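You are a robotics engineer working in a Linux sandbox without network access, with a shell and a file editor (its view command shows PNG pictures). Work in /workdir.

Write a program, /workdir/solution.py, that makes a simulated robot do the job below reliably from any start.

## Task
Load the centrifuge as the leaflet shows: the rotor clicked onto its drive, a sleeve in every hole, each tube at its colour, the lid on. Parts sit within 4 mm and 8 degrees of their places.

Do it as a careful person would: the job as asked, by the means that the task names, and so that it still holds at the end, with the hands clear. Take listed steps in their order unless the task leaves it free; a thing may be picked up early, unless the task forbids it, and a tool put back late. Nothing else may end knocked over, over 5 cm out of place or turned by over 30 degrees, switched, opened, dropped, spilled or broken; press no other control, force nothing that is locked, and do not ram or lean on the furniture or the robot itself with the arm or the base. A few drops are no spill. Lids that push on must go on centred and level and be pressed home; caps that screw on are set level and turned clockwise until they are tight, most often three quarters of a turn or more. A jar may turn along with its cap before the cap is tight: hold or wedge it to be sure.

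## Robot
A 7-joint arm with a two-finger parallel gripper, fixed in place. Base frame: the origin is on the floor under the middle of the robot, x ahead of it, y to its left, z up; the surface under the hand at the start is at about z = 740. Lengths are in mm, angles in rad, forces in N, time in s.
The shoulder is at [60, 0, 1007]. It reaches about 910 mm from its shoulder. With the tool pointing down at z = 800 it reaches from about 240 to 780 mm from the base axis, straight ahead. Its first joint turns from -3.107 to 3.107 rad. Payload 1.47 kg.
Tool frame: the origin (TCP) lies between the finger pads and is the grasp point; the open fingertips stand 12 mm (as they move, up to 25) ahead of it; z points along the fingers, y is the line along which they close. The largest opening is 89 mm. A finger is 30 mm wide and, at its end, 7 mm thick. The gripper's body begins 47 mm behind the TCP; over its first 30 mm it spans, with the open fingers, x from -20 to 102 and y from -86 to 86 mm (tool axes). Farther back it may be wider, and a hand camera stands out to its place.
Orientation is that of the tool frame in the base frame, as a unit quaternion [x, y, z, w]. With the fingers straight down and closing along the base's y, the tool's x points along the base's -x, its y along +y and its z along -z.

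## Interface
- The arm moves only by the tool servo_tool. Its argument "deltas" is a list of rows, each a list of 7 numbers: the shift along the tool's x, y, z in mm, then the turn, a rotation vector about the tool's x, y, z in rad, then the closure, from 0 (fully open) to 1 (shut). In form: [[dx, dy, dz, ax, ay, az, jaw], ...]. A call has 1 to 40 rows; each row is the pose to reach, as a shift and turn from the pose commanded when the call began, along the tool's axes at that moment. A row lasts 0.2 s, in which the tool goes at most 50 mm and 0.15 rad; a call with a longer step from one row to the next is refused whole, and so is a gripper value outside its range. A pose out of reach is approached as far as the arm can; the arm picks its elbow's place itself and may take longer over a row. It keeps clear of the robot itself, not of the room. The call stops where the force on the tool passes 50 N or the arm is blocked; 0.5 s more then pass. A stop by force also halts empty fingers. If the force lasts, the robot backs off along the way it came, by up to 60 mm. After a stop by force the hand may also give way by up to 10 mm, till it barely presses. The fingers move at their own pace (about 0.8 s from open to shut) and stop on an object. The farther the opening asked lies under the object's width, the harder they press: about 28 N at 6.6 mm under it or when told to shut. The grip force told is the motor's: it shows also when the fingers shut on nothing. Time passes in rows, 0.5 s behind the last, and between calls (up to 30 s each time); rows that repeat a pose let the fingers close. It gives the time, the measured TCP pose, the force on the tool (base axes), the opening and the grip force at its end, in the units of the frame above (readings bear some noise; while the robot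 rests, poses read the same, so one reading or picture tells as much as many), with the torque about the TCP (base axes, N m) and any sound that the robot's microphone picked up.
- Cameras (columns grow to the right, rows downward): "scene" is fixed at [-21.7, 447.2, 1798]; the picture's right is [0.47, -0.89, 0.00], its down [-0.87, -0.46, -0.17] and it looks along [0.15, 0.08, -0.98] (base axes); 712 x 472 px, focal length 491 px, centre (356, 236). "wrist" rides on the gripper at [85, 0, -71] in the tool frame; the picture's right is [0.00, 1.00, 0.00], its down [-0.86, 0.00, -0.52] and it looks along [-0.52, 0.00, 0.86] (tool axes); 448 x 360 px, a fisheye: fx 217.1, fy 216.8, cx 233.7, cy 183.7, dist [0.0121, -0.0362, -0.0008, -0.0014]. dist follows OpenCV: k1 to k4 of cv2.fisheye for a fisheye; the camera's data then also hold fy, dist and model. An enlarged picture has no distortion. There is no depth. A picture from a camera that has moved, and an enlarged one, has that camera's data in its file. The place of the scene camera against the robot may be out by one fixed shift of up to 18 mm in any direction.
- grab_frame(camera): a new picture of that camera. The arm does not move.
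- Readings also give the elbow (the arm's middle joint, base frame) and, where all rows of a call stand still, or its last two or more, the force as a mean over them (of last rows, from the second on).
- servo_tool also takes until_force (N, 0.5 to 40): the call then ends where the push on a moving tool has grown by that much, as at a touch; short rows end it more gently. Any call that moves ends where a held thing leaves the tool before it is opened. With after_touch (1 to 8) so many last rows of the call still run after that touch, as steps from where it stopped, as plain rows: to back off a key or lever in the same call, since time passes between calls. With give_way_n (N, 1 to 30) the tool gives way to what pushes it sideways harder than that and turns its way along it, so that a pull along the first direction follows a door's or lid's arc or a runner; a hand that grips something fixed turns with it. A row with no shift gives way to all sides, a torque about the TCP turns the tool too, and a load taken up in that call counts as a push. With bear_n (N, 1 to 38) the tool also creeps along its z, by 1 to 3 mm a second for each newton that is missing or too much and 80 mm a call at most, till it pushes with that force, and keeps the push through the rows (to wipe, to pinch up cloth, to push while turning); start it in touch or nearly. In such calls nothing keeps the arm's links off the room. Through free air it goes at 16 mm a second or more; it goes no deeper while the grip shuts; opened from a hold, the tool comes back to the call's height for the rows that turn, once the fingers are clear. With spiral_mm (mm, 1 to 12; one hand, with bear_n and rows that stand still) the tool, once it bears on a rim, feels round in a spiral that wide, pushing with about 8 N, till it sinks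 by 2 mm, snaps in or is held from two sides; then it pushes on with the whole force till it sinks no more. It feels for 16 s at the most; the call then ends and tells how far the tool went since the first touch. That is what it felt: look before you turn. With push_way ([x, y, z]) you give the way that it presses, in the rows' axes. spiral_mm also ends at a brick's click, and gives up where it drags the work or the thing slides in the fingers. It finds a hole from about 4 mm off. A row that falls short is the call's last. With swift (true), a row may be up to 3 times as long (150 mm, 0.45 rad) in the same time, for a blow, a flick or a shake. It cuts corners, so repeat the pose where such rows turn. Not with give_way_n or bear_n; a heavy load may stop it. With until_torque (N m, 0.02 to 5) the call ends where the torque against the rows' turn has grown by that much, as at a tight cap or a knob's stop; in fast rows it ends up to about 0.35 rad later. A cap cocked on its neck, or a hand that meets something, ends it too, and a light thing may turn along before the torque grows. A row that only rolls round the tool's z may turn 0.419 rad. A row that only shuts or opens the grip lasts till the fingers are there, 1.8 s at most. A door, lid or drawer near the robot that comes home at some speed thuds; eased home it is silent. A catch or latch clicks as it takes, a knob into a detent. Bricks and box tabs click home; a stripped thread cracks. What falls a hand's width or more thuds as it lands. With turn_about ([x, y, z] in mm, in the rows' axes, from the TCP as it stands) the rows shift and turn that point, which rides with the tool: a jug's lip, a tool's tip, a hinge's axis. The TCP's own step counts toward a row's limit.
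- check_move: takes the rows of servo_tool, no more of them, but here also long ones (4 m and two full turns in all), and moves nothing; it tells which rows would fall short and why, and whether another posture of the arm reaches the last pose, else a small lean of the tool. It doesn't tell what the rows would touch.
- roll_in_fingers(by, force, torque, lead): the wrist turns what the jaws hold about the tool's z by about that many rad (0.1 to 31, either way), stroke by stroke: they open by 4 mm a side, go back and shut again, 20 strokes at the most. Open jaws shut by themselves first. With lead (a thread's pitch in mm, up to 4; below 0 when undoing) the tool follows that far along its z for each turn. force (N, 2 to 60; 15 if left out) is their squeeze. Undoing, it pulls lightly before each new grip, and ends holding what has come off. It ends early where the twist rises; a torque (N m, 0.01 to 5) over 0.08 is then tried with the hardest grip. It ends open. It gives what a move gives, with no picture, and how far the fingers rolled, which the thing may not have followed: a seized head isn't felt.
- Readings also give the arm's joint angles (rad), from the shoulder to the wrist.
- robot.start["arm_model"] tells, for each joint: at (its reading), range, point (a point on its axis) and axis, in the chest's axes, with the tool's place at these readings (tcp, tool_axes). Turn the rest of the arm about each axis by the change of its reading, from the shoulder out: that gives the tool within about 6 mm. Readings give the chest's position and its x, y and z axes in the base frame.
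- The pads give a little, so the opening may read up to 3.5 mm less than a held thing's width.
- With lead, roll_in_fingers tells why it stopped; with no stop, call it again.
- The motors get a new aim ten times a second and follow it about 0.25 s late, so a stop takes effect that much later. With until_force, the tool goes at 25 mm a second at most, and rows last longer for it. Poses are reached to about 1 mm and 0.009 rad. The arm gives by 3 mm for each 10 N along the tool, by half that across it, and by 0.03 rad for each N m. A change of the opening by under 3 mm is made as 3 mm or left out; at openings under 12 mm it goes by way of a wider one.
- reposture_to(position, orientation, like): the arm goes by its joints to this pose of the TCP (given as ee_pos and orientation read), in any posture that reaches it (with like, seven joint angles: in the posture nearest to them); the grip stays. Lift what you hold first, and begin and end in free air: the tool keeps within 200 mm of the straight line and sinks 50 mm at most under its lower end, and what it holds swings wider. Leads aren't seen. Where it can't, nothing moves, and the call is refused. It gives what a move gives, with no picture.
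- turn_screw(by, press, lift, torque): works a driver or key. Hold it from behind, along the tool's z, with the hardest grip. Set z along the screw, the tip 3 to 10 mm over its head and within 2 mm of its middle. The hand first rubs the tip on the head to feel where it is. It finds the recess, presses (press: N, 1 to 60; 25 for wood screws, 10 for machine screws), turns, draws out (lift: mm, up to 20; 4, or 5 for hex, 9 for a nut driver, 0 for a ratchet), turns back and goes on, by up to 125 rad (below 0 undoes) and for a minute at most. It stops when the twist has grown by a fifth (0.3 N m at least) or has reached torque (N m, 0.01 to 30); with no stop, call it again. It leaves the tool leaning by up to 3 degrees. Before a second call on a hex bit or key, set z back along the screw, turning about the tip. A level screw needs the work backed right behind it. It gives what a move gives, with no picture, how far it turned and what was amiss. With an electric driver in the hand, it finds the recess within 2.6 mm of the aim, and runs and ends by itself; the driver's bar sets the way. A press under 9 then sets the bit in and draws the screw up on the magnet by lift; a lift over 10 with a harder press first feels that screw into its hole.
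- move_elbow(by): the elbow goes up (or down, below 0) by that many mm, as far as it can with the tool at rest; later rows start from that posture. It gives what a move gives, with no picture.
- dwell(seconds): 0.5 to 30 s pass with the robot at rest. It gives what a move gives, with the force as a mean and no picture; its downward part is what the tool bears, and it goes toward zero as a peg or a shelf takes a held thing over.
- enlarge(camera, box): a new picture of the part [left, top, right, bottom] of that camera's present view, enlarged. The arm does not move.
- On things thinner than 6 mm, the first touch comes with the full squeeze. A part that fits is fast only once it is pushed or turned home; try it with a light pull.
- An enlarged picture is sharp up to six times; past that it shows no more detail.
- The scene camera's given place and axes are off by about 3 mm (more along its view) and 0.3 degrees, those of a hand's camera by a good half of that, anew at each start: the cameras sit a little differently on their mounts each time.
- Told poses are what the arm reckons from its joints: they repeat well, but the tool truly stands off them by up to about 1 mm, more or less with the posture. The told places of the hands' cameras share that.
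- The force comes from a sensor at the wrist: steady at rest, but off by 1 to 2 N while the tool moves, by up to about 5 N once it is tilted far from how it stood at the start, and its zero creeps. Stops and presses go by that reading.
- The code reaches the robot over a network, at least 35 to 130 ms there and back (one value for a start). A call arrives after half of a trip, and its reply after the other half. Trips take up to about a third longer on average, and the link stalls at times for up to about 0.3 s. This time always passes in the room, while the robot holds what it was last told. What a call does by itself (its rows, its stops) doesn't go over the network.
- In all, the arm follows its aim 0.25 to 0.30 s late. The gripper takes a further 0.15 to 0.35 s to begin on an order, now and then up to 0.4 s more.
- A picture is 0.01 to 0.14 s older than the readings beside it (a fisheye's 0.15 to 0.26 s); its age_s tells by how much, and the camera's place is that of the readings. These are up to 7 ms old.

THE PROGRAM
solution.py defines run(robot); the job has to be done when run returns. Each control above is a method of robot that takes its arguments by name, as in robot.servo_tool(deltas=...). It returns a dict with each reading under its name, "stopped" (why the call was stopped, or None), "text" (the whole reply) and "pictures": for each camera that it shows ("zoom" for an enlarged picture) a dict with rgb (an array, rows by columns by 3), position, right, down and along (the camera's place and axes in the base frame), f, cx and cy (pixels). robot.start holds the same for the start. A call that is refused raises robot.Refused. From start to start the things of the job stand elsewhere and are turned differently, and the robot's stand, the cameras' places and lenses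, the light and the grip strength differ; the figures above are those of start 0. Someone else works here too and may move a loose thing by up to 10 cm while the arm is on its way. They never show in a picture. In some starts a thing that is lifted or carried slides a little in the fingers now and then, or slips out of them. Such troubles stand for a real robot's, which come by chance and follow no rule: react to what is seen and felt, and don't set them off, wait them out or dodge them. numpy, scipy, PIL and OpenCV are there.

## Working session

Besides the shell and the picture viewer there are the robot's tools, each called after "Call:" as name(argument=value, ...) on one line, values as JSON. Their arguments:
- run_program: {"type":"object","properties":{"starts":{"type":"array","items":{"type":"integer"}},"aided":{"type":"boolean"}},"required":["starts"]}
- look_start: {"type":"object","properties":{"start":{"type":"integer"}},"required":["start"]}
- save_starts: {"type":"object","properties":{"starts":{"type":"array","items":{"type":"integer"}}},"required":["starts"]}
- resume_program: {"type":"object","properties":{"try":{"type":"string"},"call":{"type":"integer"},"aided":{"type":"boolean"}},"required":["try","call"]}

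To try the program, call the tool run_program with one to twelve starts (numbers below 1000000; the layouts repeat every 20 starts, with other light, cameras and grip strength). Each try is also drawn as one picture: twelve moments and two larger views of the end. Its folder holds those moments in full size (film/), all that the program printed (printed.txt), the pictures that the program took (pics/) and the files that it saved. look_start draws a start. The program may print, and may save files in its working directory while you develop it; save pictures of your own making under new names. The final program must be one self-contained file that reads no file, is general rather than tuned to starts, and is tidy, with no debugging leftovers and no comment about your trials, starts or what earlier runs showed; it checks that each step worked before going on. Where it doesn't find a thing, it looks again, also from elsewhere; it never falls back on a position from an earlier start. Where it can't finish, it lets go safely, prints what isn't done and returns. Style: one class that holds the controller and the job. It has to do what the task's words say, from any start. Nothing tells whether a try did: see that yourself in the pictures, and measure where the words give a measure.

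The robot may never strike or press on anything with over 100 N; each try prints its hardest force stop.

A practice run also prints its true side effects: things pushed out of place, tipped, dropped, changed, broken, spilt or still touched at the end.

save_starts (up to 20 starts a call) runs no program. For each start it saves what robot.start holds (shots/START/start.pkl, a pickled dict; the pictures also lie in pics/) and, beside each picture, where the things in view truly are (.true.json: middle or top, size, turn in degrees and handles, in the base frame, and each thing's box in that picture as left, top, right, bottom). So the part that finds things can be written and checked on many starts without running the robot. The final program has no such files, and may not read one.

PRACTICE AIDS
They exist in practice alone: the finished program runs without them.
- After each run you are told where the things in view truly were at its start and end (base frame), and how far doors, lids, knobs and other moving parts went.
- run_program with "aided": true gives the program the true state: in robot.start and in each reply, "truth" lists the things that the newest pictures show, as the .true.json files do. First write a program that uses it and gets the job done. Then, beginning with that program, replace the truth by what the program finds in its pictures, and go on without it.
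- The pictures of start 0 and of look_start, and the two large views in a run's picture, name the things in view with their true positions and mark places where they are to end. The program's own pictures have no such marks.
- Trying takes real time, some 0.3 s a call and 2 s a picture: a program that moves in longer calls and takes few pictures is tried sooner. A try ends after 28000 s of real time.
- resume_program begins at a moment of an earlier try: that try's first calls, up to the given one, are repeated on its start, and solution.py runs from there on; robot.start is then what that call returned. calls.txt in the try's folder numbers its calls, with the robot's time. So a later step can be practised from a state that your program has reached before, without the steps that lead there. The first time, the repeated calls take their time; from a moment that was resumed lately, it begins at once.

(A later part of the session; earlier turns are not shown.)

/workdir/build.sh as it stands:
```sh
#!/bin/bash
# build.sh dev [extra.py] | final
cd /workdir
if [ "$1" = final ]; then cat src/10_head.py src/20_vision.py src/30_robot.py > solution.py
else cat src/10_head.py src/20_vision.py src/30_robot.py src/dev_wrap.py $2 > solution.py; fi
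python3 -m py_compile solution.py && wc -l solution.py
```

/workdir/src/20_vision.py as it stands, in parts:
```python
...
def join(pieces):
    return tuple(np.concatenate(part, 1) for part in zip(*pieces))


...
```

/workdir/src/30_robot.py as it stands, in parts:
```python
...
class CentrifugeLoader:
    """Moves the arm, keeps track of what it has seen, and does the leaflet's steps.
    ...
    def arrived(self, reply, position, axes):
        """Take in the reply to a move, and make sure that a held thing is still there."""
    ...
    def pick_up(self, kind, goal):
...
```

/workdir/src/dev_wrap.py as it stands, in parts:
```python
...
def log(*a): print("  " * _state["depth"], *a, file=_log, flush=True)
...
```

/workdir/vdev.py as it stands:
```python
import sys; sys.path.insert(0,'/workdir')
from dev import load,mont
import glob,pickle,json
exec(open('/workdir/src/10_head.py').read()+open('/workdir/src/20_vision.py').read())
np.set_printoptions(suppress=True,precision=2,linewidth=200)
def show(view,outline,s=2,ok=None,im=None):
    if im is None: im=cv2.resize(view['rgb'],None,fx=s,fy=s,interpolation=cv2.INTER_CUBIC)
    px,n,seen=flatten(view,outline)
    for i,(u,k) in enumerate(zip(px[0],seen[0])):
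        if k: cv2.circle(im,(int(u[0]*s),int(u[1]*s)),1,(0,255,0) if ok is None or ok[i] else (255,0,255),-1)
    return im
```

```bash
cd /workdir && cat > tmp/drop.py <<'E'

# deliberate drops, to practise the recovery
import os as _os
DROP_P = dict(sleeve=0.25, red=0.35, yellow=0.35, blue=0.35, rotor=0.2, lid=0.25)
_drop = dict(plan=None, rng=None, done=set())
_load = CentrifugeLoader.load
def _load2(self, kind, index=None):
    if _drop["rng"] is None: _drop["rng"] = np.random.default_rng(int(abs(self.robot.start["pictures"]["scene"]["position"][0]) * 100) + SEED)
    r = _drop["rng"]
    _drop["plan"] = (r.choice(["lift", "rise", "carry"]), r.uniform(0.1, 1.0)) if r.random() < DROP_P[kind] else None
    return _load(self, kind, index)
CentrifugeLoader.load = _load2
def _slip(self, pos, axes):
    plan, _drop["plan"] = _drop["plan"], None
    _move(self, pos, axes)
    log("@@@@@@ DROP", self.held["kind"], plan, self.position)
    self.robot.servo_tool(deltas=[[0.0] * 6 + [0.5]] * 3)
    self.robot.servo_tool(deltas=[[0.0] * 6 + [0.5]] * 3)
    rep = self.robot.servo_tool(deltas=[[0.0] * 6 + [1.0]] * 3)
    log("@@@@@@ LIES", "; ".join(f"{t['name']} {t['centre']} tilt{t['tilt']}" for t in rep.get("truth", []) if 3 < t.get("tilt", 0) and not 23 < t["tilt"] < 28 and any(k in t["name"] for k in ("sleeve", "sample", "rotor", "fuge lid"))))
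    self.arrived(rep, *self.aim)
_move = CentrifugeLoader.move
def _move2(self, position, axes=None, step=40.0, **o):
    plan = _drop["plan"]
    if plan and self.held is not None and position[2] > self.aim[0][2] + 20 and plan[0] == ("lift" if step == 12.0 else "rise"):
        _slip(self, self.aim[0] + plan[1] * (position - self.aim[0]), None)
    return _move(self, position, axes, step, **o)
CentrifugeLoader.move = _move2
_swing = CentrifugeLoader.swing
def _swing2(self, position, axes):
    plan = _drop["plan"]
    if plan and self.held is not None and plan[0] == "carry":
        _slip(self, self.aim[0] + plan[1] * (position - self.aim[0]), None)
    return _swing(self, position, axes)
CentrifugeLoader.swing = _swing2
SEED = 1
E
./build.sh dev tmp/drop.py; cat > droplog.sh <<'E'
#!/bin/bash
cd /workdir; for d in runs/$1_*; do echo "== $d $(grep END $d/log.txt)"; grep -nE "TROUBLE|Error|@@@@|put_down|search_at|pick_up.*|^ load" $d/log.txt | sed 's/  */ /g' | awk '/load\(/{l=$0; n=0; next} /pick_up/{n++; if(n>1) print substr($0,1,24); next} /search_at/{printf "%s ", substr($0,1,32); next} {if(l){print "> " l; l=""} print substr($0,1,200)}' | head -${2:-60}; done
E
chmod +x droplog.sh
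```

```text
1458 solution.py
```

Call:
run_program(starts=[3,8], aided=true)

```text
start 3: the program ran to its end; ended at 1530 s after 905 calls; force stops 0; side effects: none; picture: runs/029_start3/film.png
truly, at the start (base frame, mm): tube sleeve middle [273.0, 309.0, 771.0], turned -135.0 degrees; red sample tube middle [498.0, 453.0, 785.0], turned -46.0 degrees; tube sleeve middle [364.0, 280.0, 771.0], turned 82.0 degrees; yellow sample tube middle [431.0, 453.0, 785.0], turned -46.0 degrees; tube sleeve middle [383.0, 204.0, 771.0], turned -33.0 degrees; blue sample tube middle [495.0, 387.0, 785.0], turned -46.0 degrees; tube sleeve middle [396.0, 420.0, 775.0], turned -46.0 degrees; red sample tube middle [463.0, 420.0, 785.0], turned -46.0 degrees; tube sleeve middle [428.0, 387.0, 775.0], turned -46.0 degrees; yellow sample tube middle [529.0, 420.0, 785.0], turned -46.0 degrees; tube sleeve middle [460.0, 354.0, 775.0], turned -46.0 degrees; blue sample tube middle [466.0, 486.0, 785.0], turned -46.0 degrees; centrifuge lid middle [216.0, 767.0, 777.0], turned 130.0 degrees; centrifuge rotor middle [60.0, 613.0, 761.0], turned -49.0 degrees; centrifuge tube rack middle [446.0, 403.0, 755.0], turned -46.0 degrees; tin lid middle [601.0, 191.0, 757.0], turned -45.0 degrees
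truly, at the end (base frame, mm): tube sleeve middle [312.0, 600.0, 830.0], turned -14.0 degrees; red sample tube middle [334.0, 508.0, 842.0], turned 133.0 degrees; tube sleeve middle [256.0, 585.0, 830.0], turned 162.0 degrees; yellow sample tube middle [347.0, 558.0, 842.0], turned -10.0 degrees; tube sleeve middle [353.0, 559.0, 830.0], turned -58.0 degrees; blue sample tube middle [347.0, 529.0, 864.0], turned 65.0 degrees; tube sleeve middle [283.0, 489.0, 830.0], turned -54.0 degrees; red sample tube middle [260.0, 581.0, 842.0], turned 147.0 degrees; tube sleeve middle [338.0, 504.0, 830.0], turned -85.0 degrees; yellow sample tube middle [247.0, 531.0, 842.0], turned 105.0 degrees; tube sleeve middle [241.0, 530.0, 831.0], turned 166.0 degrees; blue sample tube middle [284.0, 494.0, 842.0], turned -58.0 degrees; centrifuge lid middle [216.0, 767.0, 777.0], turned 130.0 degrees; centrifuge rotor middle [297.0, 544.0, 836.0], turned -45.0 degrees; black banana plug middle [-41.0, 686.0, 747.0], turned -45.0 degrees; black banana plug middle [-72.0, 717.0, 747.0], turned -45.0 degrees
Not done: the blue tubes, the lid; no blue tube was found that the hand can take.

start 8: the program ran to its end; ended at 939 s after 610 calls; force stops 0; side effects: none; picture: runs/029_start8/film.png
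truly, at the start (base frame, mm): tube sleeve middle [403.0, 400.0, 771.0], turned 55.0 degrees; red sample tube middle [413.0, 609.0, 785.0], turned 3.0 degrees; tube sleeve middle [419.0, 465.0, 775.0], turned 3.0 degrees; yellow sample tube middle [369.0, 559.0, 785.0], turned 3.0 degrees; tube sleeve middle [460.0, 402.0, 771.0], turned 168.0 degrees; blue sample tube middle [461.0, 564.0, 785.0], turned 3.0 degrees; tube sleeve middle [371.0, 511.0, 775.0], turned 3.0 degrees; red sample tube middle [415.0, 561.0, 785.0], turned 3.0 degrees; tube sleeve middle [417.0, 513.0, 775.0], turned 3.0 degrees; yellow sample tube middle [459.0, 611.0, 785.0], turned 3.0 degrees; tube sleeve middle [515.0, 523.0, 771.0], turned -36.0 degrees; blue sample tube middle [367.0, 607.0, 785.0], turned 3.0 degrees; centrifuge lid middle [8.0, 664.0, 777.0], turned 1.0 degrees; centrifuge rotor middle [5.0, 420.0, 761.0], turned -5.0 degrees; bench centrifuge middle [225.0, 545.0, 796.0], turned 0.0 degrees; centrifuge tube rack middle [416.0, 537.0, 755.0], turned 3.0 degrees
truly, at the end (base frame, mm): tube sleeve middle [196.0, 495.0, 830.0], turned -11.0 degrees; red sample tube middle [413.0, 610.0, 785.0], turned 3.0 degrees; tube sleeve middle [226.0, 516.0, 865.0], turned -10.0 degrees; yellow sample tube middle [369.0, 560.0, 785.0], turned 3.0 degrees; tube sleeve middle [168.0, 545.0, 830.0], turned -28.0 degrees; blue sample tube middle [461.0, 564.0, 785.0], turned 3.0 degrees; tube sleeve middle [254.0, 495.0, 830.0], turned 124.0 degrees; red sample tube middle [415.0, 562.0, 785.0], turned 3.0 degrees; tube sleeve middle [283.0, 545.0, 830.0], turned 38.0 degrees; yellow sample tube middle [459.0, 612.0, 785.0], turned 3.0 degrees; tube sleeve middle [196.0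, 595.0, 831.0], turned -46.0 degrees; blue sample tube middle [367.0, 608.0, 785.0], turned 3.0 degrees; centrifuge lid middle [8.0, 664.0, 777.0], turned 1.0 degrees; centrifuge rotor middle [225.0, 545.0, 836.0], turned 0.0 degrees; centrifuge tube rack middle [416.0, 538.0, 755.0], turned 3.0 degrees; tin lid middle [690.0, 510.0, 757.0], turned 0.0 degrees
Not done: the sleeves, the red tubes, the yellow tubes, the blue tubes, the lid; no sleeve was found that the hand can take.
```

```bash
cd /workdir && ./droplog.sh 029
```

```text
== runs/029_start3  END t 1529.7 calls 901
> 162: load(sleeve, 2)
177: @@@@@@ DROP sleeve (np.str_('rise'), 0.7178334469609201) [460.2 352.9 937.9]
181: @@@@@@ LIES tube sleeve [433.0, 378.0, 782.0] tilt87
182: !!!!!! TROUBLE it left the fingers
183: pick_up(sleeve, <sl
184: search_at([460.4 353.2 938. > 231: load(sleeve, 3)
246: @@@@@@ DROP sleeve (np.str_('rise'), 0.7555588218034704) [363.9 280.2 941.6]
250: @@@@@@ LIES 
251: !!!!!! TROUBLE it left the fingers
252: pick_up(sleeve, <sl
253: search_at([364.1 280.3 941. > 372: load(red, 0)
387: @@@@@@ DROP red (np.str_('rise'), 0.2997509369572018) [463. 420.4 906.2]
391: @@@@@@ LIES 
392: !!!!!! TROUBLE it left the fingers
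393: pick_up(red, <red [
394: search_at([462.8 420.9 906. 476: search_at([289. 551.8 928.1 > 474: load(yellow, 2)
491: !!!!!! TROUBLE it is not where it was
492: pick_up(yellow, <ye
500: !!!!!! TROUBLE it is not where it was
501: pick_up(yellow, <ye
502: search_at([499.8 446.9 875. 511: search_at([434.1 359.8 852. 519: search_at([525.9 570.6 852. 527: search_at([682.4 377. 852.  > 571: load(yellow, 5)
580: !!!!!! TROUBLE it is not where it was
581: pick_up(yellow, <ye
582: search_at([519.9 433. 875.5 591: search_at([434.1 359.8 852. 599: search_at([525.9 570.6 852. 619: @@@@@@ DROP yellow (np.str_('lift'), 0.9528331478750224) [431.1 452.9 868.2]
623: @@@@@@ LIES 
624: !!!!!! TROUBLE it left the fingers
625: pick_up(yellow, <ye
626: search_at([431.2 453.5 869. 635: search_at([434.1 359.8 852. 642: search_at([525.9 570.6 852. 650: search_at([297.4 544.8 852. 664: !!!!!! TROUBLE it is not where it was
665: pick_up(yellow, <ye
666: search_at([418.4 462.7 875. 675: search_at([434.1 359.8 852. 683: search_at([297.4 544.8 852. 697: !!!!!! TROUBLE it is not where it was
698: pick_up(yellow, <ye
699: search_at([418.1 461.8 875. 708: search_at([434.1 359.8 852. 716: search_at([297.4 544.8 852. 730: !!!!!! TROUBLE it is not where it was
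731: pick_up(yellow, <ye
732: search_at([418.2 459. 875.1 741: search_at([434.1 359.8 852. 749: search_at([297.4 544.8 852. > 828: load(blue, 4)
846: @@@@@@ DROP blue (np.str_('carry'), 0.7595838303301575) [ 345. 503.9 1011.5]
850: @@@@@@ LIES blue sample tube [347.0, 529.0, 864.0] tilt87
851: !!!!!! TROUBLE it left the fingers
877: pick_up(blue, <blue
884: !!!!!! TROUBLE it is not where it was
885: pick_up(blue, <blue
893: !!!!!! TROUBLE it is not where it was
894: pick_up(blue, <blue
895: search_at([563.2 357.6 875. 904: search_at([682.4 377. 852.  912: search_at([434.1 359.8 852. 920: search_at([547. 207. 852.], 928: search_at([525.9 570.6 852. 936: search_at([714.7 592. 852.  944: search_at([344.6 127.4 852. 952: search_at([297.4 544.8 852. 960: search_at([205.5 333.9 852. 968: search_at([389.3 755.6 852. 976: search_at([129.6 159.7 852. 978: search_at([ 68.9 518.9 852. 986: search_at([160.7 729.7 852. 994: search_at([-40.4 295.2 852. 1005: !!!!!! TROUBLE the arm found no way there
1007: search_at([-119.9 497.5 85 1014: search_at([ 47.8 882.6 852 1022: search_at([-87.6 712.5 852 == runs/029_start8  END t 939.4 calls 568
> 125: load(sleeve, 1)
140: @@@@@@ DROP sleeve (np.str_('lift'), 0.18205083939300337) [371.9 511.2 823.5]
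144: @@@@@@ LIES 
> 206: load(sleeve, 3)
221: @@@@@@ DROP sleeve (np.str_('lift'), 0.9139094901225) [419. 465.3 848.9]
225: @@@@@@ LIES 
226: !!!!!! TROUBLE it left the fingers
227: pick_up(sleeve, <sl
228: search_at([419.7 465.9 849. > 272: load(sleeve, 4)
291: @@@@@@ DROP sleeve (np.str_('carry'), 0.7341507974849096) [273.7 530.1 970.2]
295: @@@@@@ LIES tube sleeve [226.0, 516.0, 865.0] tilt98
296: !!!!!! TROUBLE it left the fingers
318: pick_up(sleeve, <sl
319: search_at([196.3 551.5 969. 327: search_at([225.6 545.2 852. 335: search_at([ 1.5 493.1 852.  343: search_at([ 68.4 713.2 852. 351: search_at([158.7 325.1 852. 359: search_at([292.4 765.3 852. 367: search_at([382.7 377.3 852. 375: search_at([449.6 597.3 852. 383: search_at([-176.3 667.3 852 391: search_at([-183.5 450. 852. 398: !!!!!! TROUBLE the arm found no way there
402: !!!!!! TROUBLE the arm found no way there
406: !!!!!! TROUBLE the arm found no way there
410: !!!!!! TROUBLE the arm found no way there
411: search_at([-61.4 851.9 852. 419: search_at([-81.1 258.2 852. 426: !!!!!! TROUBLE the arm found no way there
432: !!!!!! TROUBLE the arm found no way there
438: !!!!!! TROUBLE the arm found no way there
439: search_at([103.5 143.4 852. 441: search_at([320.8 136.1 852. 449: search_at([512.5 238.5 852. 457: search_at([634.6 640.4 852. 465: search_at([627.4 423.1 852. 510: search_at([216.4 561.6 916. 518: search_at([225.6 545.2 852. 526: search_at([ 68.4 713.2 852. 534: search_at([292.4 765.3 852. 542: search_at([ 1.5 493.1 852.  550: search_at([449.6 597.3 852. 558: search_at([158.7 325.1 852. 566: search_at([382.7 377.3 852. 573: search_at([-61.4 851.9 852. 581: search_at([-176.3 667.3 852 589: search_at([-183.5 450. 852. > 508: load(sleeve, 5)
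596: !!!!!! TROUBLE the arm found no way there
601: !!!!!! TROUBLE the arm found no way there
605: !!!!!! TROUBLE the arm found no way there
606: search_at([-81.1 258.2 852. 611: !!!!!! TROUBLE the arm found no way there
617: !!!!!! TROUBLE the arm found no way there
623: !!!!!! TROUBLE the arm found no way there
627: !!!!!! TROUBLE the arm found no way there
628: search_at([634.6 640.4 852. 636: search_at([103.5 143.4 852. 638: search_at([627.4 423.1 852. 646: search_at([320.8 136.1 852. 653: search_at([512.5 238.5 852. 
```

```bash
cd /workdir && sed -n '387,412p;470,535p' runs/029_start3/log.txt | grep -v "#[0-9]* servo" | cut -c1-330
```

```text
     @@@@@@ DROP red (np.str_('rise'), 0.2997509369572018) [463.  420.4 906.2]
     @@@@@@ LIES 
     !!!!!! TROUBLE it left the fingers
   pick_up(red, <red [322.6 519.9 879.3] ax[ 30 -30 -91]>)
     search_at([462.8 420.9 906.4], red)
       look_over([462.8 420.9 906.4])
         #256 repos t=386.9 p=[443.2, 415.4, 1101.4] F=[-0.9, -0.2, -0.2] w=0.0    q[ 81  34   2 122   0 158  55] dq0.02
         find_standing(pic258, (sleeve, lid, red, yellow, blue)) -> (<red [463.9 419.6 826. ] ax[   0    0 -100] s=1.00>, <red [498.4 453.2 826. ] ax[   0    0 -100] s=1.00>, <yellow [257.1 535.6 826. ] ax[   0    0 -100] s=0.60>, <blue [495.5 385.8 826. ] ax[   0    0 -100] s=0.74>, <blue [465.7 486.7 826. ] ax[   0    0 -100] 
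       #259 repos t=391.9 p=[458.3, 402.1, 1035.2] F=[-0.5, 0.3, -0.3] w=0.0    q[ 82  31  -4 145   1 138 258] dq0.04
       #262 repos t=396.4 p=[481.9, 426.7, 1035.4] F=[-0.4, 0.0, 0.1] w=0.0    q[ 74  45   7 125  -3 145  50] dq0.07
       #265 repos t=400.6 p=[449.8, 435.5, 1035.2] F=[-0.4, 0.0, -0.2] w=0.0    q[  80   38    5  135   -2  141 -145] dq0.05
       find_anyhow((pic261, pic264, pic267), red) -> (<red [463.7 419.9 825.9] ax[   0    0 -100] s=0.82>, <red [497.4 453.3 826. ] ax[   0    0 -100] s=0.84>, <red [500.4 453.  836.4] ax[-11   3 -99] FALLEN s=0.67>, <red [467.7 421.2 834.6] ax[-15  -6 -99] FALLEN s=0.62>, <red [461.1 423.2 834. ] ax[ 11 -13 -99] FALLEN s=0.60>,
     plan_grasp(<red [497.4 453.3 826. ] ax[   0    0 -100] s=0.84>, <red [322.6 519.9 879.3] ax[ 30 -30 -91]>) -> (7.00, [497.7 453.  834.9], z[ 14 -14 -98]x135) [0.0s]
     #269 repos t=409.8 p=[497.6, 453.0, 919.4] F=[-1.4, 0.3, -0.2] w=32.0    q[  86   61    2  134  -22  123 -140] dq0.02
     look_closely(<red [497.4 453.3 826. ] ax[   0    0 -100] s=0.84>)
       fit((pic272), <red [497.4 453.3 826. ] ax[   0    0 -100] s=0.84>) -> <red [497.3 453.4 826.3] ax[   0    0 -100] s=0.90> [0.0s]
       has_its_top(pic272, <red [497.3 453.4 826.3] ax[   0    0 -100] s=0.90>) -> True [0.0s]
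      -> <red [497.3 453.4 826.3] ax[   0    0 -100] s=0.90>
       fit((pic310), <red [272.  569.8 879.4] ax[-30  30 -91]>) -> <red [272.1 569.  880.5] ax[-30  30 -91] s=1.00> [0.0s]
       has_its_top(pic310, <red [272.1 569.  880.5] ax[-30  30 -91] s=1.00>) -> True [0.0s]
      -> <red [272.1 569.  880.5] ax[-30  30 -91] off=1.3 s=1.00>
    -> True
 load(yellow, 2)
   pick_up(yellow, <yellow [263.3 535.3 879.3] ax[-41 -11 -91]>)
     search_at([289.  551.8 928.1], yellow)
       look_over([289.  551.8 928.1])
         #312 repos t=469.4 p=[301.3, 536.2, 1100.4] F=[-0.2, -0.3, -0.1] w=24.5    q[ 112   45    4  106   -2  163 -107] dq0.04
         find_standing(pic314, (sleeve, lid, red, yellow, blue)) -> (<sleeve [356.  548.  804.1] ax[   0    0 -100] s=0.66>, <sleeve [292.8 483.  804. ] ax[   0    0 -100] s=0.66>, <sleeve [254.7 519.6 804.1] ax[   0    0 -100] s=0.62>, <sleeve [318.9 585.2 804. ] ax[   0    0 -100] s=0.71>, <red [276.7 561.4 826. ] ax[   0    0
       #315 repos t=475.4 p=[305.3, 540.5, 1035.2] F=[-0.2, 0.1, 0.0] w=24.5    q[117  42  -4 129   2 144 176] dq0.04
       #318 repos t=479.8 p=[290.6, 572.0, 1034.7] F=[-0.3, 0.1, -0.4] w=24.5    q[120  53  -2 113   0 148 -29] dq0.02
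       #321 repos t=484.1 p=[270.5, 545.6, 1034.9] F=[-0.3, 0.0, -0.2] w=24.5    q[ 118   38    3  134   -1  141 -227] dq0.03
       find_anyhow((pic317, pic320, pic323), yellow) -> () [7.2s]
     plan_grasp(<yellow [420.  464.3 826. ] ax[   0    0 -100] s=0.76>, <yellow [263.3 535.3 879.3] ax[-41 -11 -91]>) -> (6.30, [419.7 464.6 834.9], z[-14  14 -98]x-45) [0.1s]
     #325 repos t=499.4 p=[419.7, 464.7, 939.8] F=[-0.1, 0.2, -0.5] w=31.6    q[ 84  41   0 159  22 114 153] dq0.01
     look_closely(<yellow [420.  464.3 826. ] ax[   0    0 -100] s=0.76>)
       fit((pic328), <yellow [427.  457.3 826. ] ax[   0    0 -100] s=0.76>) -> <yellow [426.8 457.5 826. ] ax[   0    0 -100] s=0.39> [0.0s]
     !!!!!! TROUBLE it is not where it was
   pick_up(yellow, <yellow [263.3 535.3 879.3] ax[-41 -11 -91]>)
     plan_grasp(<yellow [500.1 446.1 826. ] ax[   0    0 -100] s=0.64>, <yellow [263.3 535.3 879.3] ax[-41 -11 -91]>) -> (6.30, [499.8 446.3 834.9], z[-14  14 -98]x-45) [0.1s]
     #331 repos t=505.4 p=[500.1, 446.6, 939.5] F=[0.3, -0.1, -0.5] w=31.6    q[ 74  58  -2 133  22 126 144] dq0.02
     look_closely(<yellow [500.1 446.1 826. ] ax[   0    0 -100] s=0.64>)
       fit((pic334), <yellow [507.1 445.1 826. ] ax[   0    0 -100] s=0.64>) -> <yellow [506.9 445.6 826. ] ax[   0    0 -100] s=0.23> [0.0s]
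     !!!!!! TROUBLE it is not where it was
   pick_up(yellow, <yellow [263.3 535.3 879.3] ax[-41 -11 -91]>)
     search_at([499.8 446.9 875.6], yellow)
       look_over([499.8 446.9 875.6])
         #336 repos t=510.5 p=[480.5, 451.9, 1100.3] F=[-0.8, -0.1, 0.0] w=31.6    q[ 81  64   3  75  -2 175 108] dq0.03
         find_standing(pic338, (sleeve, lid, red, yellow, blue)) -> (<yellow [539.7 406.  826. ] ax[   0    0 -100] s=0.57>, <blue [495.5 386.1 825.9] ax[   0    0 -100] s=0.79>, <blue [466.3 486.3 826. ] ax[   0    0 -100] s=0.90>) [0.8s]
       #339 repos t=515.8 p=[367.8, 310.3, 946.8] F=[-1.4, 0.1, 0.3] w=31.6    q[105 -33  -3 280  95 -21 231] dq0.03
       #342 repos t=520.0 p=[520.1, 442.6, 1035.2] F=[-0.4, 0.2, 0.0] w=31.6    q[ 79  65  -4  93   3 156  96] dq0.04
       #345 repos t=524.3 p=[495.4, 466.5, 1035.8] F=[-0.5, 0.2, 0.1] w=31.6    q[ 78  65   7  93  -4 156 -95] dq0.07
       find_anyhow((pic341, pic344, pic347), yellow) -> () [6.4s]
     search_at([434.1 359.8 852. ], yellow)
       look_over([434.1 359.8 852. ])
         #348 repos t=533.4 p=[438.8, 340.4, 1100.2] F=[-0.7, 0.2, 0.0] w=31.6    q[  67   12    7  152   -1  150 -107] dq0.07
         find_standing(pic350, (sleeve, lid, red, yellow, blue)) -> (<yellow [426.  321.4 826. ] ax[   0    0 -100] s=0.60>, <blue [496.  386.9 825.9] ax[   0    0 -100] s=0.84>, <blue [465.9 487.  826. ] ax[   0    0 -100] s=0.77>) [0.7s]
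       #351 repos t=539.9 p=[435.0, 339.7, 1034.8] F=[-0.5, -0.2, -0.1] w=31.6    q[ 76   9  -2 174   0 131 226] dq0.02
       #354 repos t=544.3 p=[451.1, 370.5, 1035.0] F=[-0.3, 0.1, 0.0] w=31.6    q[ 73  21   3 159  -1 134  20] dq0.03
       #357 repos t=548.6 p=[417.4, 370.9, 1035.2] F=[-0.5, 0.3, -0.2] w=31.6    q[  71   12   10  170   -1  132 -175] dq0.10
       find_anyhow((pic353, pic356, pic359), yellow) -> () [8.7s]
     search_at([525.9 570.6 852. ], yellow)
       look_over([525.9 570.6 852. ])
         #360 repos t=560.2 p=[502.4, 510.4, 1093.9] F=[-0.6, 0.0, -0.5] w=31.6    q[  84   66    3   81   -1  148 -160] dq0.03
         find_standing(pic362, (sleeve, lid, red, yellow, blue)) -> (<red [814.6 739.8 826. ] ax[   0    0 -100] s=0.61>, <yellow [520.2 432.5 826. ] ax[   0    0 -100] s=0.64>, <blue [466.7 485.8 825.9] ax[   0    0 -100] s=0.88>, <blue [496.1 386.7 826. ] ax[   0    0 -100] s=0.93>) [0.7s]
       #363 repos t=566.4 p=[511.4, 521.8, 1031.0] F=[-0.5, 0.1, -0.1] w=31.6    q[ 88  65  -4 101   4 128 145] dq0.04
       #366 repos t=570.8 p=[496.9, 552.0, 1033.5] F=[-0.5, 0.2, -0.1] w=31.6    q[ 88  74   4  84  -4 136 -58] dq0.04
       #369 repos t=575.1 p=[476.9, 527.1, 1026.9] F=[-0.4, -0.1, -0.2] w=31.6    q[  87   56    6  117   -4  122 -256] dq0.06
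       find_anyhow((pic365, pic368, pic371), yellow) -> () [2.9s]
     search_at([682.4 377.  852. ], yellow)
       look_over([682.4 377.  852. ])
         #372 repos t=580.7 p=[647.4, 334.6, 1096.3] F=[-0.5, -0.2, 0.0] w=31.6    q[  51   66    1   79    0  149 -211] dq0.01
         find_standing(pic374, (sleeve, lid, red, yellow, blue)) -> (<blue [494.8 386.  826. ] ax[   0    0 -100] s=0.80>) [0.6s]
       #375 repos t=588.9 p=[628.6, 336.9, 1026.7] F=[-0.6, 0.2, 0.1] w=31.6    q[ 57  50  -6 125   4 119 276] dq0.06
       #378 repos t=593.4 p=[660.1, 348.2, 1032.8] F=[-0.7, 0.4, 0.1] w=31.6    q[ 49  67   6  96  -3 131  71] dq0.06
       #381 repos t=597.7 p=[635.2, 370.8, 1032.0] F=[-1.1, 0.5, 0.0] w=31.6    q[  55   62    3  105   -3  127 -126] dq0.03
       find_anyhow((pic377, pic380, pic383), yellow) -> (<yellow [529.7 419.5 825.7] ax[   0    0 -100] s=0.86>) [3.8s]
     plan_grasp(<yellow [529.7 419.5 825.7] ax[   0    0 -100] s=0.86>, <yellow [263.3 535.3 879.3] ax[-41 -11 -91]>) -> (5.60, [529.9 419.2 834.6], z[ 10 -17 -98]x120) [0.0s]
```

```bash
cd /workdir && sed -n '846,904p;952,960p' runs/029_start3/log.txt | grep -v "#[0-9]* servo" | cut -c1-330; echo;  sed -n '291,335p' runs/029_start8/log.txt | grep -v "#[0-9]* servo" | cut -c1-330
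```

```text
     @@@@@@ DROP blue (np.str_('carry'), 0.7595838303301575) [ 345.   503.9 1011.5]
     @@@@@@ LIES blue sample tube [347.0, 529.0, 864.0] tilt87
     !!!!!! TROUBLE it left the fingers
   confirm(blue, 4)
     measure_seat(blue, 4)
       fit((pic691), <rotor [297.4 544.8 857. ] ax[   0    0 -100] yaw-44.6>) -> <rotor [297.2 544.1 857.2] ax[   0    0 -100] yaw-44.5 s=0.98> [0.0s]
       fit((pic691), <blue [306.1 578.4 879.5] ax[ 11  41 -91]>) -> <blue [305.9 580.3 876.6] ax[ 11  41 -91] s=0.72> [0.0s]
       fit((pic691), <blue [306.1 578.4 879.5] ax[ 11  41 -91]>) -> <blue [305.9 580.3 876.6] ax[ 11  41 -91] s=0.72> [0.0s]
       has_its_top(pic691, <blue [305.9 580.3 876.6] ax[ 11  41 -91] s=0.72>) -> False [0.0s]
     #692 repos t=1184.8 p=[285.9, 517.0, 988.9] F=[-0.5, 0.3, -0.3] w=0.0    q[112  31   4 158  -1 125   0] dq0.04
     measure_seat(blue, 4)
       fit((pic694), <rotor [297.4 544.8 857. ] ax[   0    0 -100] yaw-44.6>) -> <rotor [297.2 544.6 856.9] ax[   0    0 -100] yaw-44.6 s=0.92> [0.0s]
       fit((pic694), <blue [306.1 578.9 879.2] ax[ 11  41 -91]>) -> <blue [306.9 581.4 875.1] ax[ 11  41 -91] s=0.62> [0.0s]
       fit((pic694), <blue [306.1 578.9 879.2] ax[ 11  41 -91]>) -> <blue [306.9 581.4 875.1] ax[ 11  41 -91] s=0.65> [0.0s]
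       has_its_top(pic694, <blue [306.9 581.4 875.1] ax[ 11  41 -91] s=0.62>) -> False [0.0s]
     #695 repos t=1188.7 p=[324.4, 530.7, 989.6] F=[-0.1, 0.0, 0.0] w=0.0    q[ 106   42    6  143   -3  130 -154] dq0.06
     measure_seat(blue, 4)
       fit((pic697), <rotor [297.4 544.8 857. ] ax[   0    0 -100] yaw-44.6>) -> <rotor [297.4 544.5 857.2] ax[   0    0 -100] yaw-44.5 s=0.97> [0.0s]
       fit((pic697), <blue [306.3 578.8 879.5] ax[ 11  41 -91]>) -> <blue [306.2 580.7 876.4] ax[ 10  41 -91] s=0.56> [0.0s]
       fit((pic697), <blue [306.3 578.8 879.5] ax[ 11  41 -91]>) -> <blue [306.1 580.7 876.4] ax[ 10  41 -91] s=0.56> [0.0s]
       has_its_top(pic697, <blue [306.2 580.7 876.4] ax[ 10  41 -91] s=0.56>) -> False [0.0s]
     #698 repos t=1194.4 p=[269.6, 554.5, 990.0] F=[-0.2, 0.1, 0.2] w=0.0    q[123  41  -2 143   1 130 154] dq0.02
     measure_seat(blue, 4)
       fit((pic700), <rotor [297.4 544.8 857. ] ax[   0    0 -100] yaw-44.6>) -> <rotor [297.6 545.  857.1] ax[   0    0 -100] yaw-44.5 s=0.95> [0.0s]
       fit((pic700), <blue [306.5 579.3 879.3] ax[ 11  41 -91]>) -> <blue [307.8 580.8 875.8] ax[ 11  41 -91] s=0.74> [0.0s]
       fit((pic700), <blue [306.5 579.3 879.3] ax[ 11  41 -91]>) -> <blue [307.8 580.8 875.9] ax[ 11  41 -91] s=0.74> [0.0s]
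       has_its_top(pic700, <blue [307.8 580.8 875.8] ax[ 11  41 -91] s=0.74>) -> False [0.0s]
    -> False
   pick_up(blue, <blue [306.3 579.  879.3] ax[ 11  41 -91]>)
     plan_grasp(<blue [481.  394.3 826. ] ax[   0    0 -100] s=0.61>, <blue [306.3 579.  879.3] ax[ 11  41 -91]>) -> (5.27, [480.6 394.4 834.9], z[-19   5 -98]x-15) [0.1s]
     #702 repos t=1199.2 p=[481.6, 393.2, 939.5] F=[0.1, -0.4, -0.1] w=32.0    q[ 69  48   0 147  18 132  90] dq0.01
     look_closely(<blue [481.  394.3 826. ] ax[   0    0 -100] s=0.61>)
       fit((pic705), <blue [474.  400.3 826. ] ax[   0    0 -100] s=0.61>) -> <blue [474.  399.7 826. ] ax[   0    0 -100] s=0.10> [0.0s]
     !!!!!! TROUBLE it is not where it was
   pick_up(blue, <blue [306.3 579.  879.3] ax[ 11  41 -91]>)
     plan_grasp(<blue [563.4 357.1 826.1] ax[   0    0 -100] s=0.59>, <blue [306.3 579.  879.3] ax[ 11  41 -91]>) -> (5.27, [563.  357.2 835. ], z[-19   5 -98]x-15) [0.1s]
     #708 repos t=1205.3 p=[563.2, 357.8, 939.5] F=[0.5, -0.3, -0.3] w=32.0    q[ 57  67  -2 115  16 145  79] dq0.02
     look_closely(<blue [563.4 357.1 826.1] ax[   0    0 -100] s=0.59>)
       fit((pic711), <blue [570.4 351.1 826. ] ax[   0    0 -100] s=0.59>) -> <blue [569.4 351.3 826. ] ax[   0    0 -100] s=0.17> [0.0s]
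     !!!!!! TROUBLE it is not where it was
   pick_up(blue, <blue [306.3 579.  879.3] ax[ 11  41 -91]>)
     search_at([563.2 357.6 875.6], blue)
       look_over([563.2 357.6 875.6])
         #713 repos t=1210.6 p=[546.9, 345.9, 1100.7] F=[0.1, 0.0, 0.0] w=32.0    q[ 61  50   1  97   0 166   0] dq0.01
         find_standing(pic715, (sleeve, lid, red, yellow, blue)) -> (<yellow [501.6 400.6 826. ] ax[   0    0 -100] s=0.68>, <blue [340.9 534.1 826. ] ax[   0    0 -100] s=0.60>) [0.8s]
       #716 repos t=1215.5 p=[571.2, 339.3, 1034.7] F=[-0.1, 0.2, 0.1] w=32.0    q[ 59  52  -1 115   1 148 176] dq0.01
       #719 repos t=1220.0 p=[575.3, 373.8, 1035.7] F=[-0.2, 0.3, 0.1] w=32.0    q[ 61  64   4  95  -2 156 -28] dq0.04
       #722 repos t=1224.3 p=[544.1, 362.3, 1035.6] F=[-0.1, 0.3, 0.3] w=32.0    q[  61   47    5  122   -2  145 -226] dq0.05
       find_anyhow((pic718, pic721, pic724), blue) -> () [4.9s]
     search_at([682.4 377.  852. ], blue)
     search_at([297.4 544.8 852. ], blue)
       look_over([297.4 544.8 852. ])
         #797 repos t=1361.8 p=[316.5, 547.1, 1099.6] F=[-0.1, 0.1, 0.6] w=32.0    q[ 113   55    0   91    0  168 -212] dq0.01
         find_standing(pic799, (sleeve, lid, red, yellow, blue)) -> (<red [280.  574.6 826. ] ax[   0    0 -100] s=0.80>, <red [273.1 578.2 826. ] ax[   0    0 -100] s=0.57>, <red [340.5 515.7 826. ] ax[   0    0 -100] s=0.66>, <red [340.6 515.8 826. ] ax[   0    0 -100] s=0.65>, <red [340.4 515.6 826. ] ax[   0    0 -100] s=0.6
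       #800 repos t=1369.8 p=[302.1, 525.2, 1035.0] F=[-0.2, 0.0, 0.1] w=32.0    q[116  36  -3 139   1 140 247] dq0.03
       #803 repos t=1374.3 p=[312.1, 558.2, 1034.7] F=[-0.2, 0.0, 0.2] w=32.0    q[110  51   7 116  -3 147  40] dq0.07
       #806 repos t=1378.5 p=[278.8, 551.9, 1035.4] F=[-0.3, 0.1, 0.2] w=32.0    q[ 119   42    0  129    0  143 -157] dq0.00
       find_anyhow((pic802, pic805, pic808), blue) -> () [5.4s]
     search_at([205.5 333.9 852. ], blue)

     @@@@@@ DROP sleeve (np.str_('carry'), 0.7341507974849096) [273.7 530.1 970.2]
     @@@@@@ LIES tube sleeve [226.0, 516.0, 865.0] tilt98
     !!!!!! TROUBLE it left the fingers
   confirm(sleeve, 4)
     measure_seat(sleeve, 4)
       fit((pic190), <rotor [225.6 545.2 857. ] ax[   0    0 -100] yaw-0.0>) -> <rotor [225.2 545.5 856.9] ax[   0    0 -100] yaw-0.1 s=0.89> [0.0s]
       fit((pic190), <sleeve [202.8 584.4 858.7] ax[-21  37 -91]>) -> <sleeve [202.8 584.4 858.7] ax[-21  37 -91] s=0.00> [0.0s]
       fit((pic190), <sleeve [202.8 584.4 858.7] ax[-21  37 -91]>) -> <sleeve [202.8 584.4 858.7] ax[-21  37 -91] s=0.00> [0.0s]
     #191 repos t=255.8 p=[217.3, 516.5, 968.8] F=[-0.1, 0.3, 0.2] w=0.0    q[119  23  10 174  -2 116   2] dq0.10
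     measure_seat(sleeve, 4)
       fit((pic193), <rotor [225.6 545.2 857. ] ax[   0    0 -100] yaw-0.0>) -> <rotor [225.5 545.2 856.8] ax[   0    0 -100] yaw-0.0 s=0.95> [0.0s]
       fit((pic193), <sleeve [203.1 584.1 858.7] ax[-21  37 -91]>) -> <sleeve [202.3 585.9 855.5] ax[-21  37 -91] s=0.39> [0.0s]
       fit((pic193), <sleeve [203.1 584.1 858.7] ax[-21  37 -91]>) -> <sleeve [202.2 585.9 855.4] ax[-21  37 -91] s=0.45> [0.0s]
     #194 repos t=259.5 p=[253.8, 534.9, 968.3] F=[-0.3, 0.2, 0.2] w=0.0    q[ 124   34   -2  160    0  120 -156] dq0.02
     measure_seat(sleeve, 4)
       fit((pic196), <rotor [225.6 545.2 857. ] ax[   0    0 -100] yaw-0.0>) -> <rotor [225.8 545.1 856.7] ax[   0    0 -100] yaw-0.0 s=0.91> [0.0s]
       fit((pic196), <sleeve [203.3 584.1 858.5] ax[-21  37 -91]>) -> <sleeve [202.1 586.  854.9] ax[-21  37 -91] s=0.39> [0.0s]
       fit((pic196), <sleeve [203.3 584.1 858.5] ax[-21  37 -91]>) -> <sleeve [202.1 586.  854.9] ax[-21  37 -91] s=0.39> [0.0s]
     #197 repos t=264.9 p=[196.2, 551.5, 969.0] F=[0.0, 0.4, 0.0] w=0.0    q[138  33  -6 161   2 120 154] dq0.06
     measure_seat(sleeve, 4)
       fit((pic199), <rotor [225.6 545.2 857. ] ax[   0    0 -100] yaw-0.0>) -> <rotor [225.5 545.4 856.8] ax[   0    0 -100] yaw-0.0 s=0.96> [0.0s]
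       fit((pic199), <sleeve [203.1 584.3 858.7] ax[-21  37 -91]>) -> <sleeve [203.2 584.  859.2] ax[-21  37 -91] s=0.32> [0.0s]
       fit((pic199), <sleeve [203.1 584.3 858.7] ax[-21  37 -91]>) -> <sleeve [203.2 584.  859.2] ax[-21  37 -91] s=0.32> [0.0s]
    -> False
   pick_up(sleeve, <sleeve [203.1 584.1 858.9] ax[-21  37 -91]>)
     search_at([196.3 551.5 969.1], sleeve)
       look_over([196.3 551.5 969.1])
         #200 repos t=267.2 p=[176.2, 557.0, 1099.6] F=[0.1, 0.7, 0.1] w=0.0    q[139  36  -4 119   1 159 160] dq0.04
         find_standing(pic202, (sleeve, lid, red, yellow, blue)) -> (<sleeve [246.7 500.8 803.9] ax[   0    0 -100] s=0.74>, <red [412.1 609.5 826. ] ax[   0    0 -100] s=0.88>, <red [410.3 561.1 826. ] ax[   0    0 -100] s=0.70>, <yellow [368.5 559.3 826. ] ax[   0    0 -100] s=0.77>, <yellow [237.9 576.3 826. ] ax[   0    0 -1
       #203 repos t=270.1 p=[216.4, 551.8, 1035.3] F=[0.0, 0.4, 0.0] w=0.0    q[131  34  -2 141   0 140 126] dq0.02
       #206 repos t=274.3 p=[185.8, 568.3, 1034.9] F=[-0.2, 0.4, 0.1] w=0.0    q[131  37   6 136  -2 141 -76] dq0.06
       #209 repos t=278.4 p=[185.4, 535.0, 1035.0] F=[-0.2, 0.5, 0.2] w=0.0    q[ 127   25    8  154   -2  135 -278] dq0.08
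       find_anyhow((pic205, pic208, pic211), sleeve) -> () [8.6s]
     search_at([225.6 545.2 852. ], sleeve)
       look_over([225.6 545.2 852. ])
         #212 repos t=289.3 p=[240.9, 558.9, 1099.3] F=[-0.3, 0.5, 0.1] w=0.0    q[ 123   44    4  107   -2  163 -263] dq0.04
         find_standing(pic214, (sleeve, lid, red, yellow, blue)) -> (<sleeve [181.9 551.9 804. ] ax[   0    0 -100] s=0.59>, <red [413.3 610.8 826. ] ax[   0    0 -100] s=0.94>, <red [415.4 562.7 826. ] ax[   0    0 -100] s=0.96>, <red [400.9 558.9 826. ] ax[   0    0 -100] s=0.61>, <yellow [369.6 560.7 826. ] ax[   0    0 -100]
       #215 repos t=297.6 p=[230.9, 525.6, 1035.5] F=[-0.2, 0.7, 0.1] w=0.0    q[130  26  -5 152   1 136 257] dq0.05
       #218 repos t=301.9 p=[240.0, 559.3, 1034.9] F=[-0.3, 0.6, 0.0] w=0.0    q[124  40   3 133  -1 142  49] dq0.03
       #221 repos t=306.0 p=[207.4, 552.0, 1035.1] F=[-0.3, 0.7, 0.0] w=0.0    q[ 124   33    9  143   -3  139 -145] dq0.09
       find_anyhow((pic217, pic220, pic223), sleeve) -> () [8.8s]
     search_at([  1.5 493.1 852. ], sleeve)
```

```bash
cd /workdir && OMP_NUM_THREADS=1 python3 rec.py 029_start3 258 338 350 344 802 805 029_start8 217 220 223; sed -n '1,45p' runs/029_start3/log.txt | grep -E "<yellow" | grep -v find_ | cut -c1-120; grep -A16 LOOSE runs/029_start3/log.txt | cut -c1-100
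```

```text
     LOOSE 12 camera_error [-2.1 -0.7  0.9] bowl <bowl [297.4 544.8 852. ] ax[   0    0 -100]>
         <rotor [ 59.8 613.  779.5] ax[   0    0 -100] yaw11.2 s=0.98>
         <lid [216.4 767.5 816.2] ax[   0    0 -100] s=0.94>
         <sleeve [428.2 386.4 803.9] ax[   0    0 -100] s=1.00>
         <sleeve [395.8 420.  803.9] ax[   0    0 -100] s=1.00>
         <sleeve [460.7 353.2 803.9] ax[   0    0 -100] s=1.00>
         <red [497.9 454.1 826. ] ax[   0    0 -100] s=1.00>
         <sleeve [274.1 309.9 803.9] ax[   0    0 -100] s=1.00>
         <blue [496.4 386.7 826. ] ax[   0    0 -100] s=0.90>
         <blue [466.7 485.8 825.9] ax[   0    0 -100] s=0.84>
         <red [464.  419.8 826. ] ax[   0    0 -100] s=0.80>
         <sleeve [384.7 205.4 803.9] ax[   0    0 -100] s=0.80>
         <sleeve [365.1 280.5 803.9] ax[   0    0 -100] s=0.75>
     plan_grasp(<rotor [ 59.8 613.  779.5] ax[   0    0 -100] yaw11.2 s=0.98>, None) -> (3.94, [ 59.
     #34 servo t=54.8 p=[484.2, 502.8, 1090.5] F=[-0.1, -0.1, -0.2] w=43.9   
     #35 repos t=57.3 p=[60.9, 613.0, 911.8] F=[-0.1, -0.2, -0.1] w=43.9    q[157  53   0 148   0 11
     #36 servo t=58.6 p=[61.3, 613.8, 828.8] F=[0.5, -0.2, 0.1] w=43.9   
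```

View /workdir/tmp/m0.png

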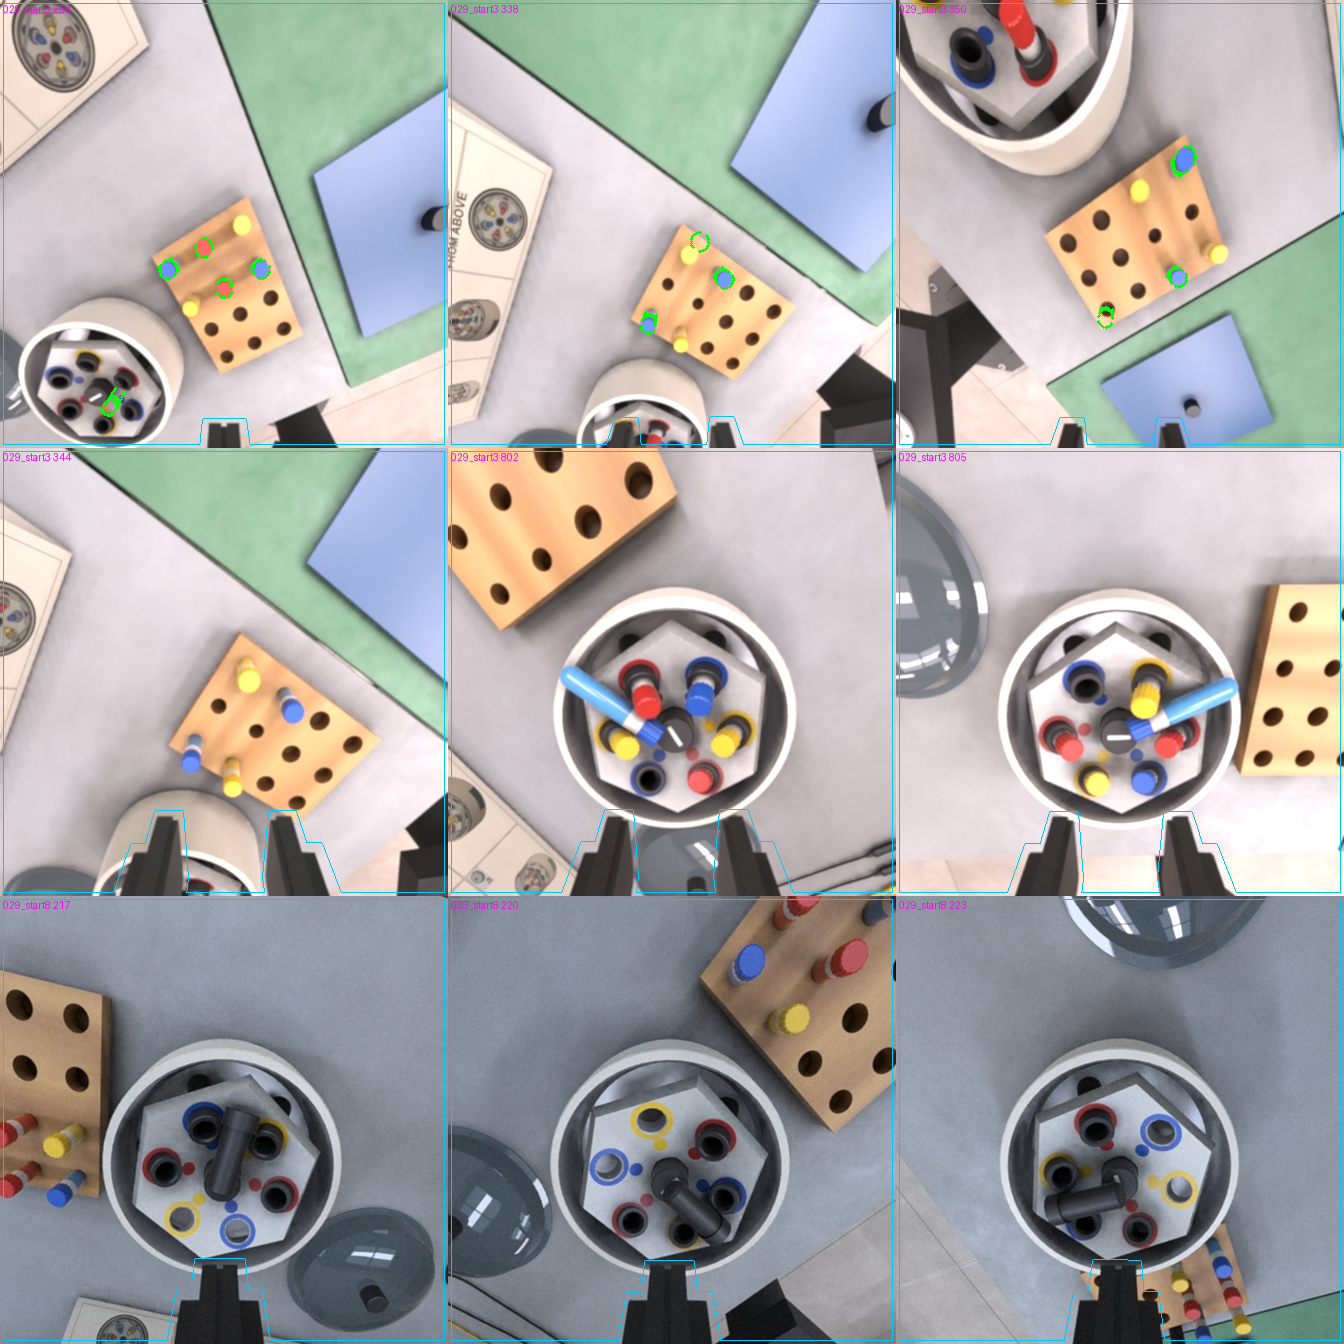

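Call:
save_starts(starts=[300,301,302,303,304,305,306,307,308,309,310,311,312,313,314,315,316,317,318,319])

```text
shots/300: start.pkl, pics/000_scene.true.json, pics/000_wrist.true.json
shots/301: start.pkl, pics/000_scene.true.json, pics/000_wrist.true.json
shots/302: start.pkl, pics/000_scene.true.json, pics/000_wrist.true.json
shots/303: start.pkl, pics/000_scene.true.json, pics/000_wrist.true.json
shots/304: start.pkl, pics/000_scene.true.json, pics/000_wrist.true.json
shots/305: start.pkl, pics/000_scene.true.json, pics/000_wrist.true.json
shots/306: start.pkl, pics/000_scene.true.json, pics/000_wrist.true.json
shots/307: start.pkl, pics/000_scene.true.json, pics/000_wrist.true.json
shots/308: start.pkl, pics/000_scene.true.json, pics/000_wrist.true.json
shots/309: start.pkl, pics/000_scene.true.json, pics/000_wrist.true.json
shots/310: start.pkl, pics/000_scene.true.json, pics/000_wrist.true.json
shots/311: start.pkl, pics/000_scene.true.json, pics/000_wrist.true.json
shots/312: start.pkl, pics/000_scene.true.json, pics/000_wrist.true.json
shots/313: start.pkl, pics/000_scene.true.json, pics/000_wrist.true.json
shots/314: start.pkl, pics/000_scene.true.json, pics/000_wrist.true.json
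shots/315: start.pkl, pics/000_scene.true.json, pics/000_wrist.true.json
shots/316: start.pkl, pics/000_scene.true.json, pics/000_wrist.true.json
shots/317: start.pkl, pics/000_scene.true.json, pics/000_wrist.true.json
shots/318: start.pkl, pics/000_scene.true.json, pics/000_wrist.true.json
shots/319: start.pkl, pics/000_scene.true.json, pics/000_wrist.true.json
```

Call:
save_starts(starts=[320,321,322,323,324,325,326,327,328,329,330,331,332,333,334,335,336,337,338,339])

```text
shots/320: start.pkl, pics/000_scene.true.json, pics/000_wrist.true.json
shots/321: start.pkl, pics/000_scene.true.json, pics/000_wrist.true.json
shots/322: start.pkl, pics/000_scene.true.json, pics/000_wrist.true.json
shots/323: start.pkl, pics/000_scene.true.json, pics/000_wrist.true.json
shots/324: start.pkl, pics/000_scene.true.json, pics/000_wrist.true.json
shots/325: start.pkl, pics/000_scene.true.json, pics/000_wrist.true.json
shots/326: start.pkl, pics/000_scene.true.json, pics/000_wrist.true.json
shots/327: start.pkl, pics/000_scene.true.json, pics/000_wrist.true.json
shots/328: start.pkl, pics/000_scene.true.json, pics/000_wrist.true.json
shots/329: start.pkl, pics/000_scene.true.json, pics/000_wrist.true.json
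shots/330: start.pkl, pics/000_scene.true.json, pics/000_wrist.true.json
shots/331: start.pkl, pics/000_scene.true.json, pics/000_wrist.true.json
shots/332: start.pkl, pics/000_scene.true.json, pics/000_wrist.true.json
shots/333: start.pkl, pics/000_scene.true.json, pics/000_wrist.true.json
shots/334: start.pkl, pics/000_scene.true.json, pics/000_wrist.true.json
shots/335: start.pkl, pics/000_scene.true.json, pics/000_wrist.true.json
shots/336: start.pkl, pics/000_scene.true.json, pics/000_wrist.true.json
shots/337: start.pkl, pics/000_scene.true.json, pics/000_wrist.true.json
shots/338: start.pkl, pics/000_scene.true.json, pics/000_wrist.true.json
shots/339: start.pkl, pics/000_scene.true.json, pics/000_wrist.true.json
```

Call:
save_starts(starts=[340,341,342,343,344,345,346,347,348,349,350,351,352,353,354,355,356,357,358,359])

```text
shots/340: start.pkl, pics/000_scene.true.json, pics/000_wrist.true.json
shots/341: start.pkl, pics/000_scene.true.json, pics/000_wrist.true.json
shots/342: start.pkl, pics/000_scene.true.json, pics/000_wrist.true.json
shots/343: start.pkl, pics/000_scene.true.json, pics/000_wrist.true.json
shots/344: start.pkl, pics/000_scene.true.json, pics/000_wrist.true.json
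shots/345: start.pkl, pics/000_scene.true.json, pics/000_wrist.true.json
shots/346: start.pkl, pics/000_scene.true.json, pics/000_wrist.true.json
shots/347: start.pkl, pics/000_scene.true.json, pics/000_wrist.true.json
shots/348: start.pkl, pics/000_scene.true.json, pics/000_wrist.true.json
shots/349: start.pkl, pics/000_scene.true.json, pics/000_wrist.true.json
shots/350: start.pkl, pics/000_scene.true.json, pics/000_wrist.true.json
shots/351: start.pkl, pics/000_scene.true.json, pics/000_wrist.true.json
shots/352: start.pkl, pics/000_scene.true.json, pics/000_wrist.true.json
shots/353: start.pkl, pics/000_scene.true.json, pics/000_wrist.true.json
shots/354: start.pkl, pics/000_scene.true.json, pics/000_wrist.true.json
shots/355: start.pkl, pics/000_scene.true.json, pics/000_wrist.true.json
shots/356: start.pkl, pics/000_scene.true.json, pics/000_wrist.true.json
shots/357: start.pkl, pics/000_scene.true.json, pics/000_wrist.true.json
shots/358: start.pkl, pics/000_scene.true.json, pics/000_wrist.true.json
shots/359: start.pkl, pics/000_scene.true.json, pics/000_wrist.true.json
```

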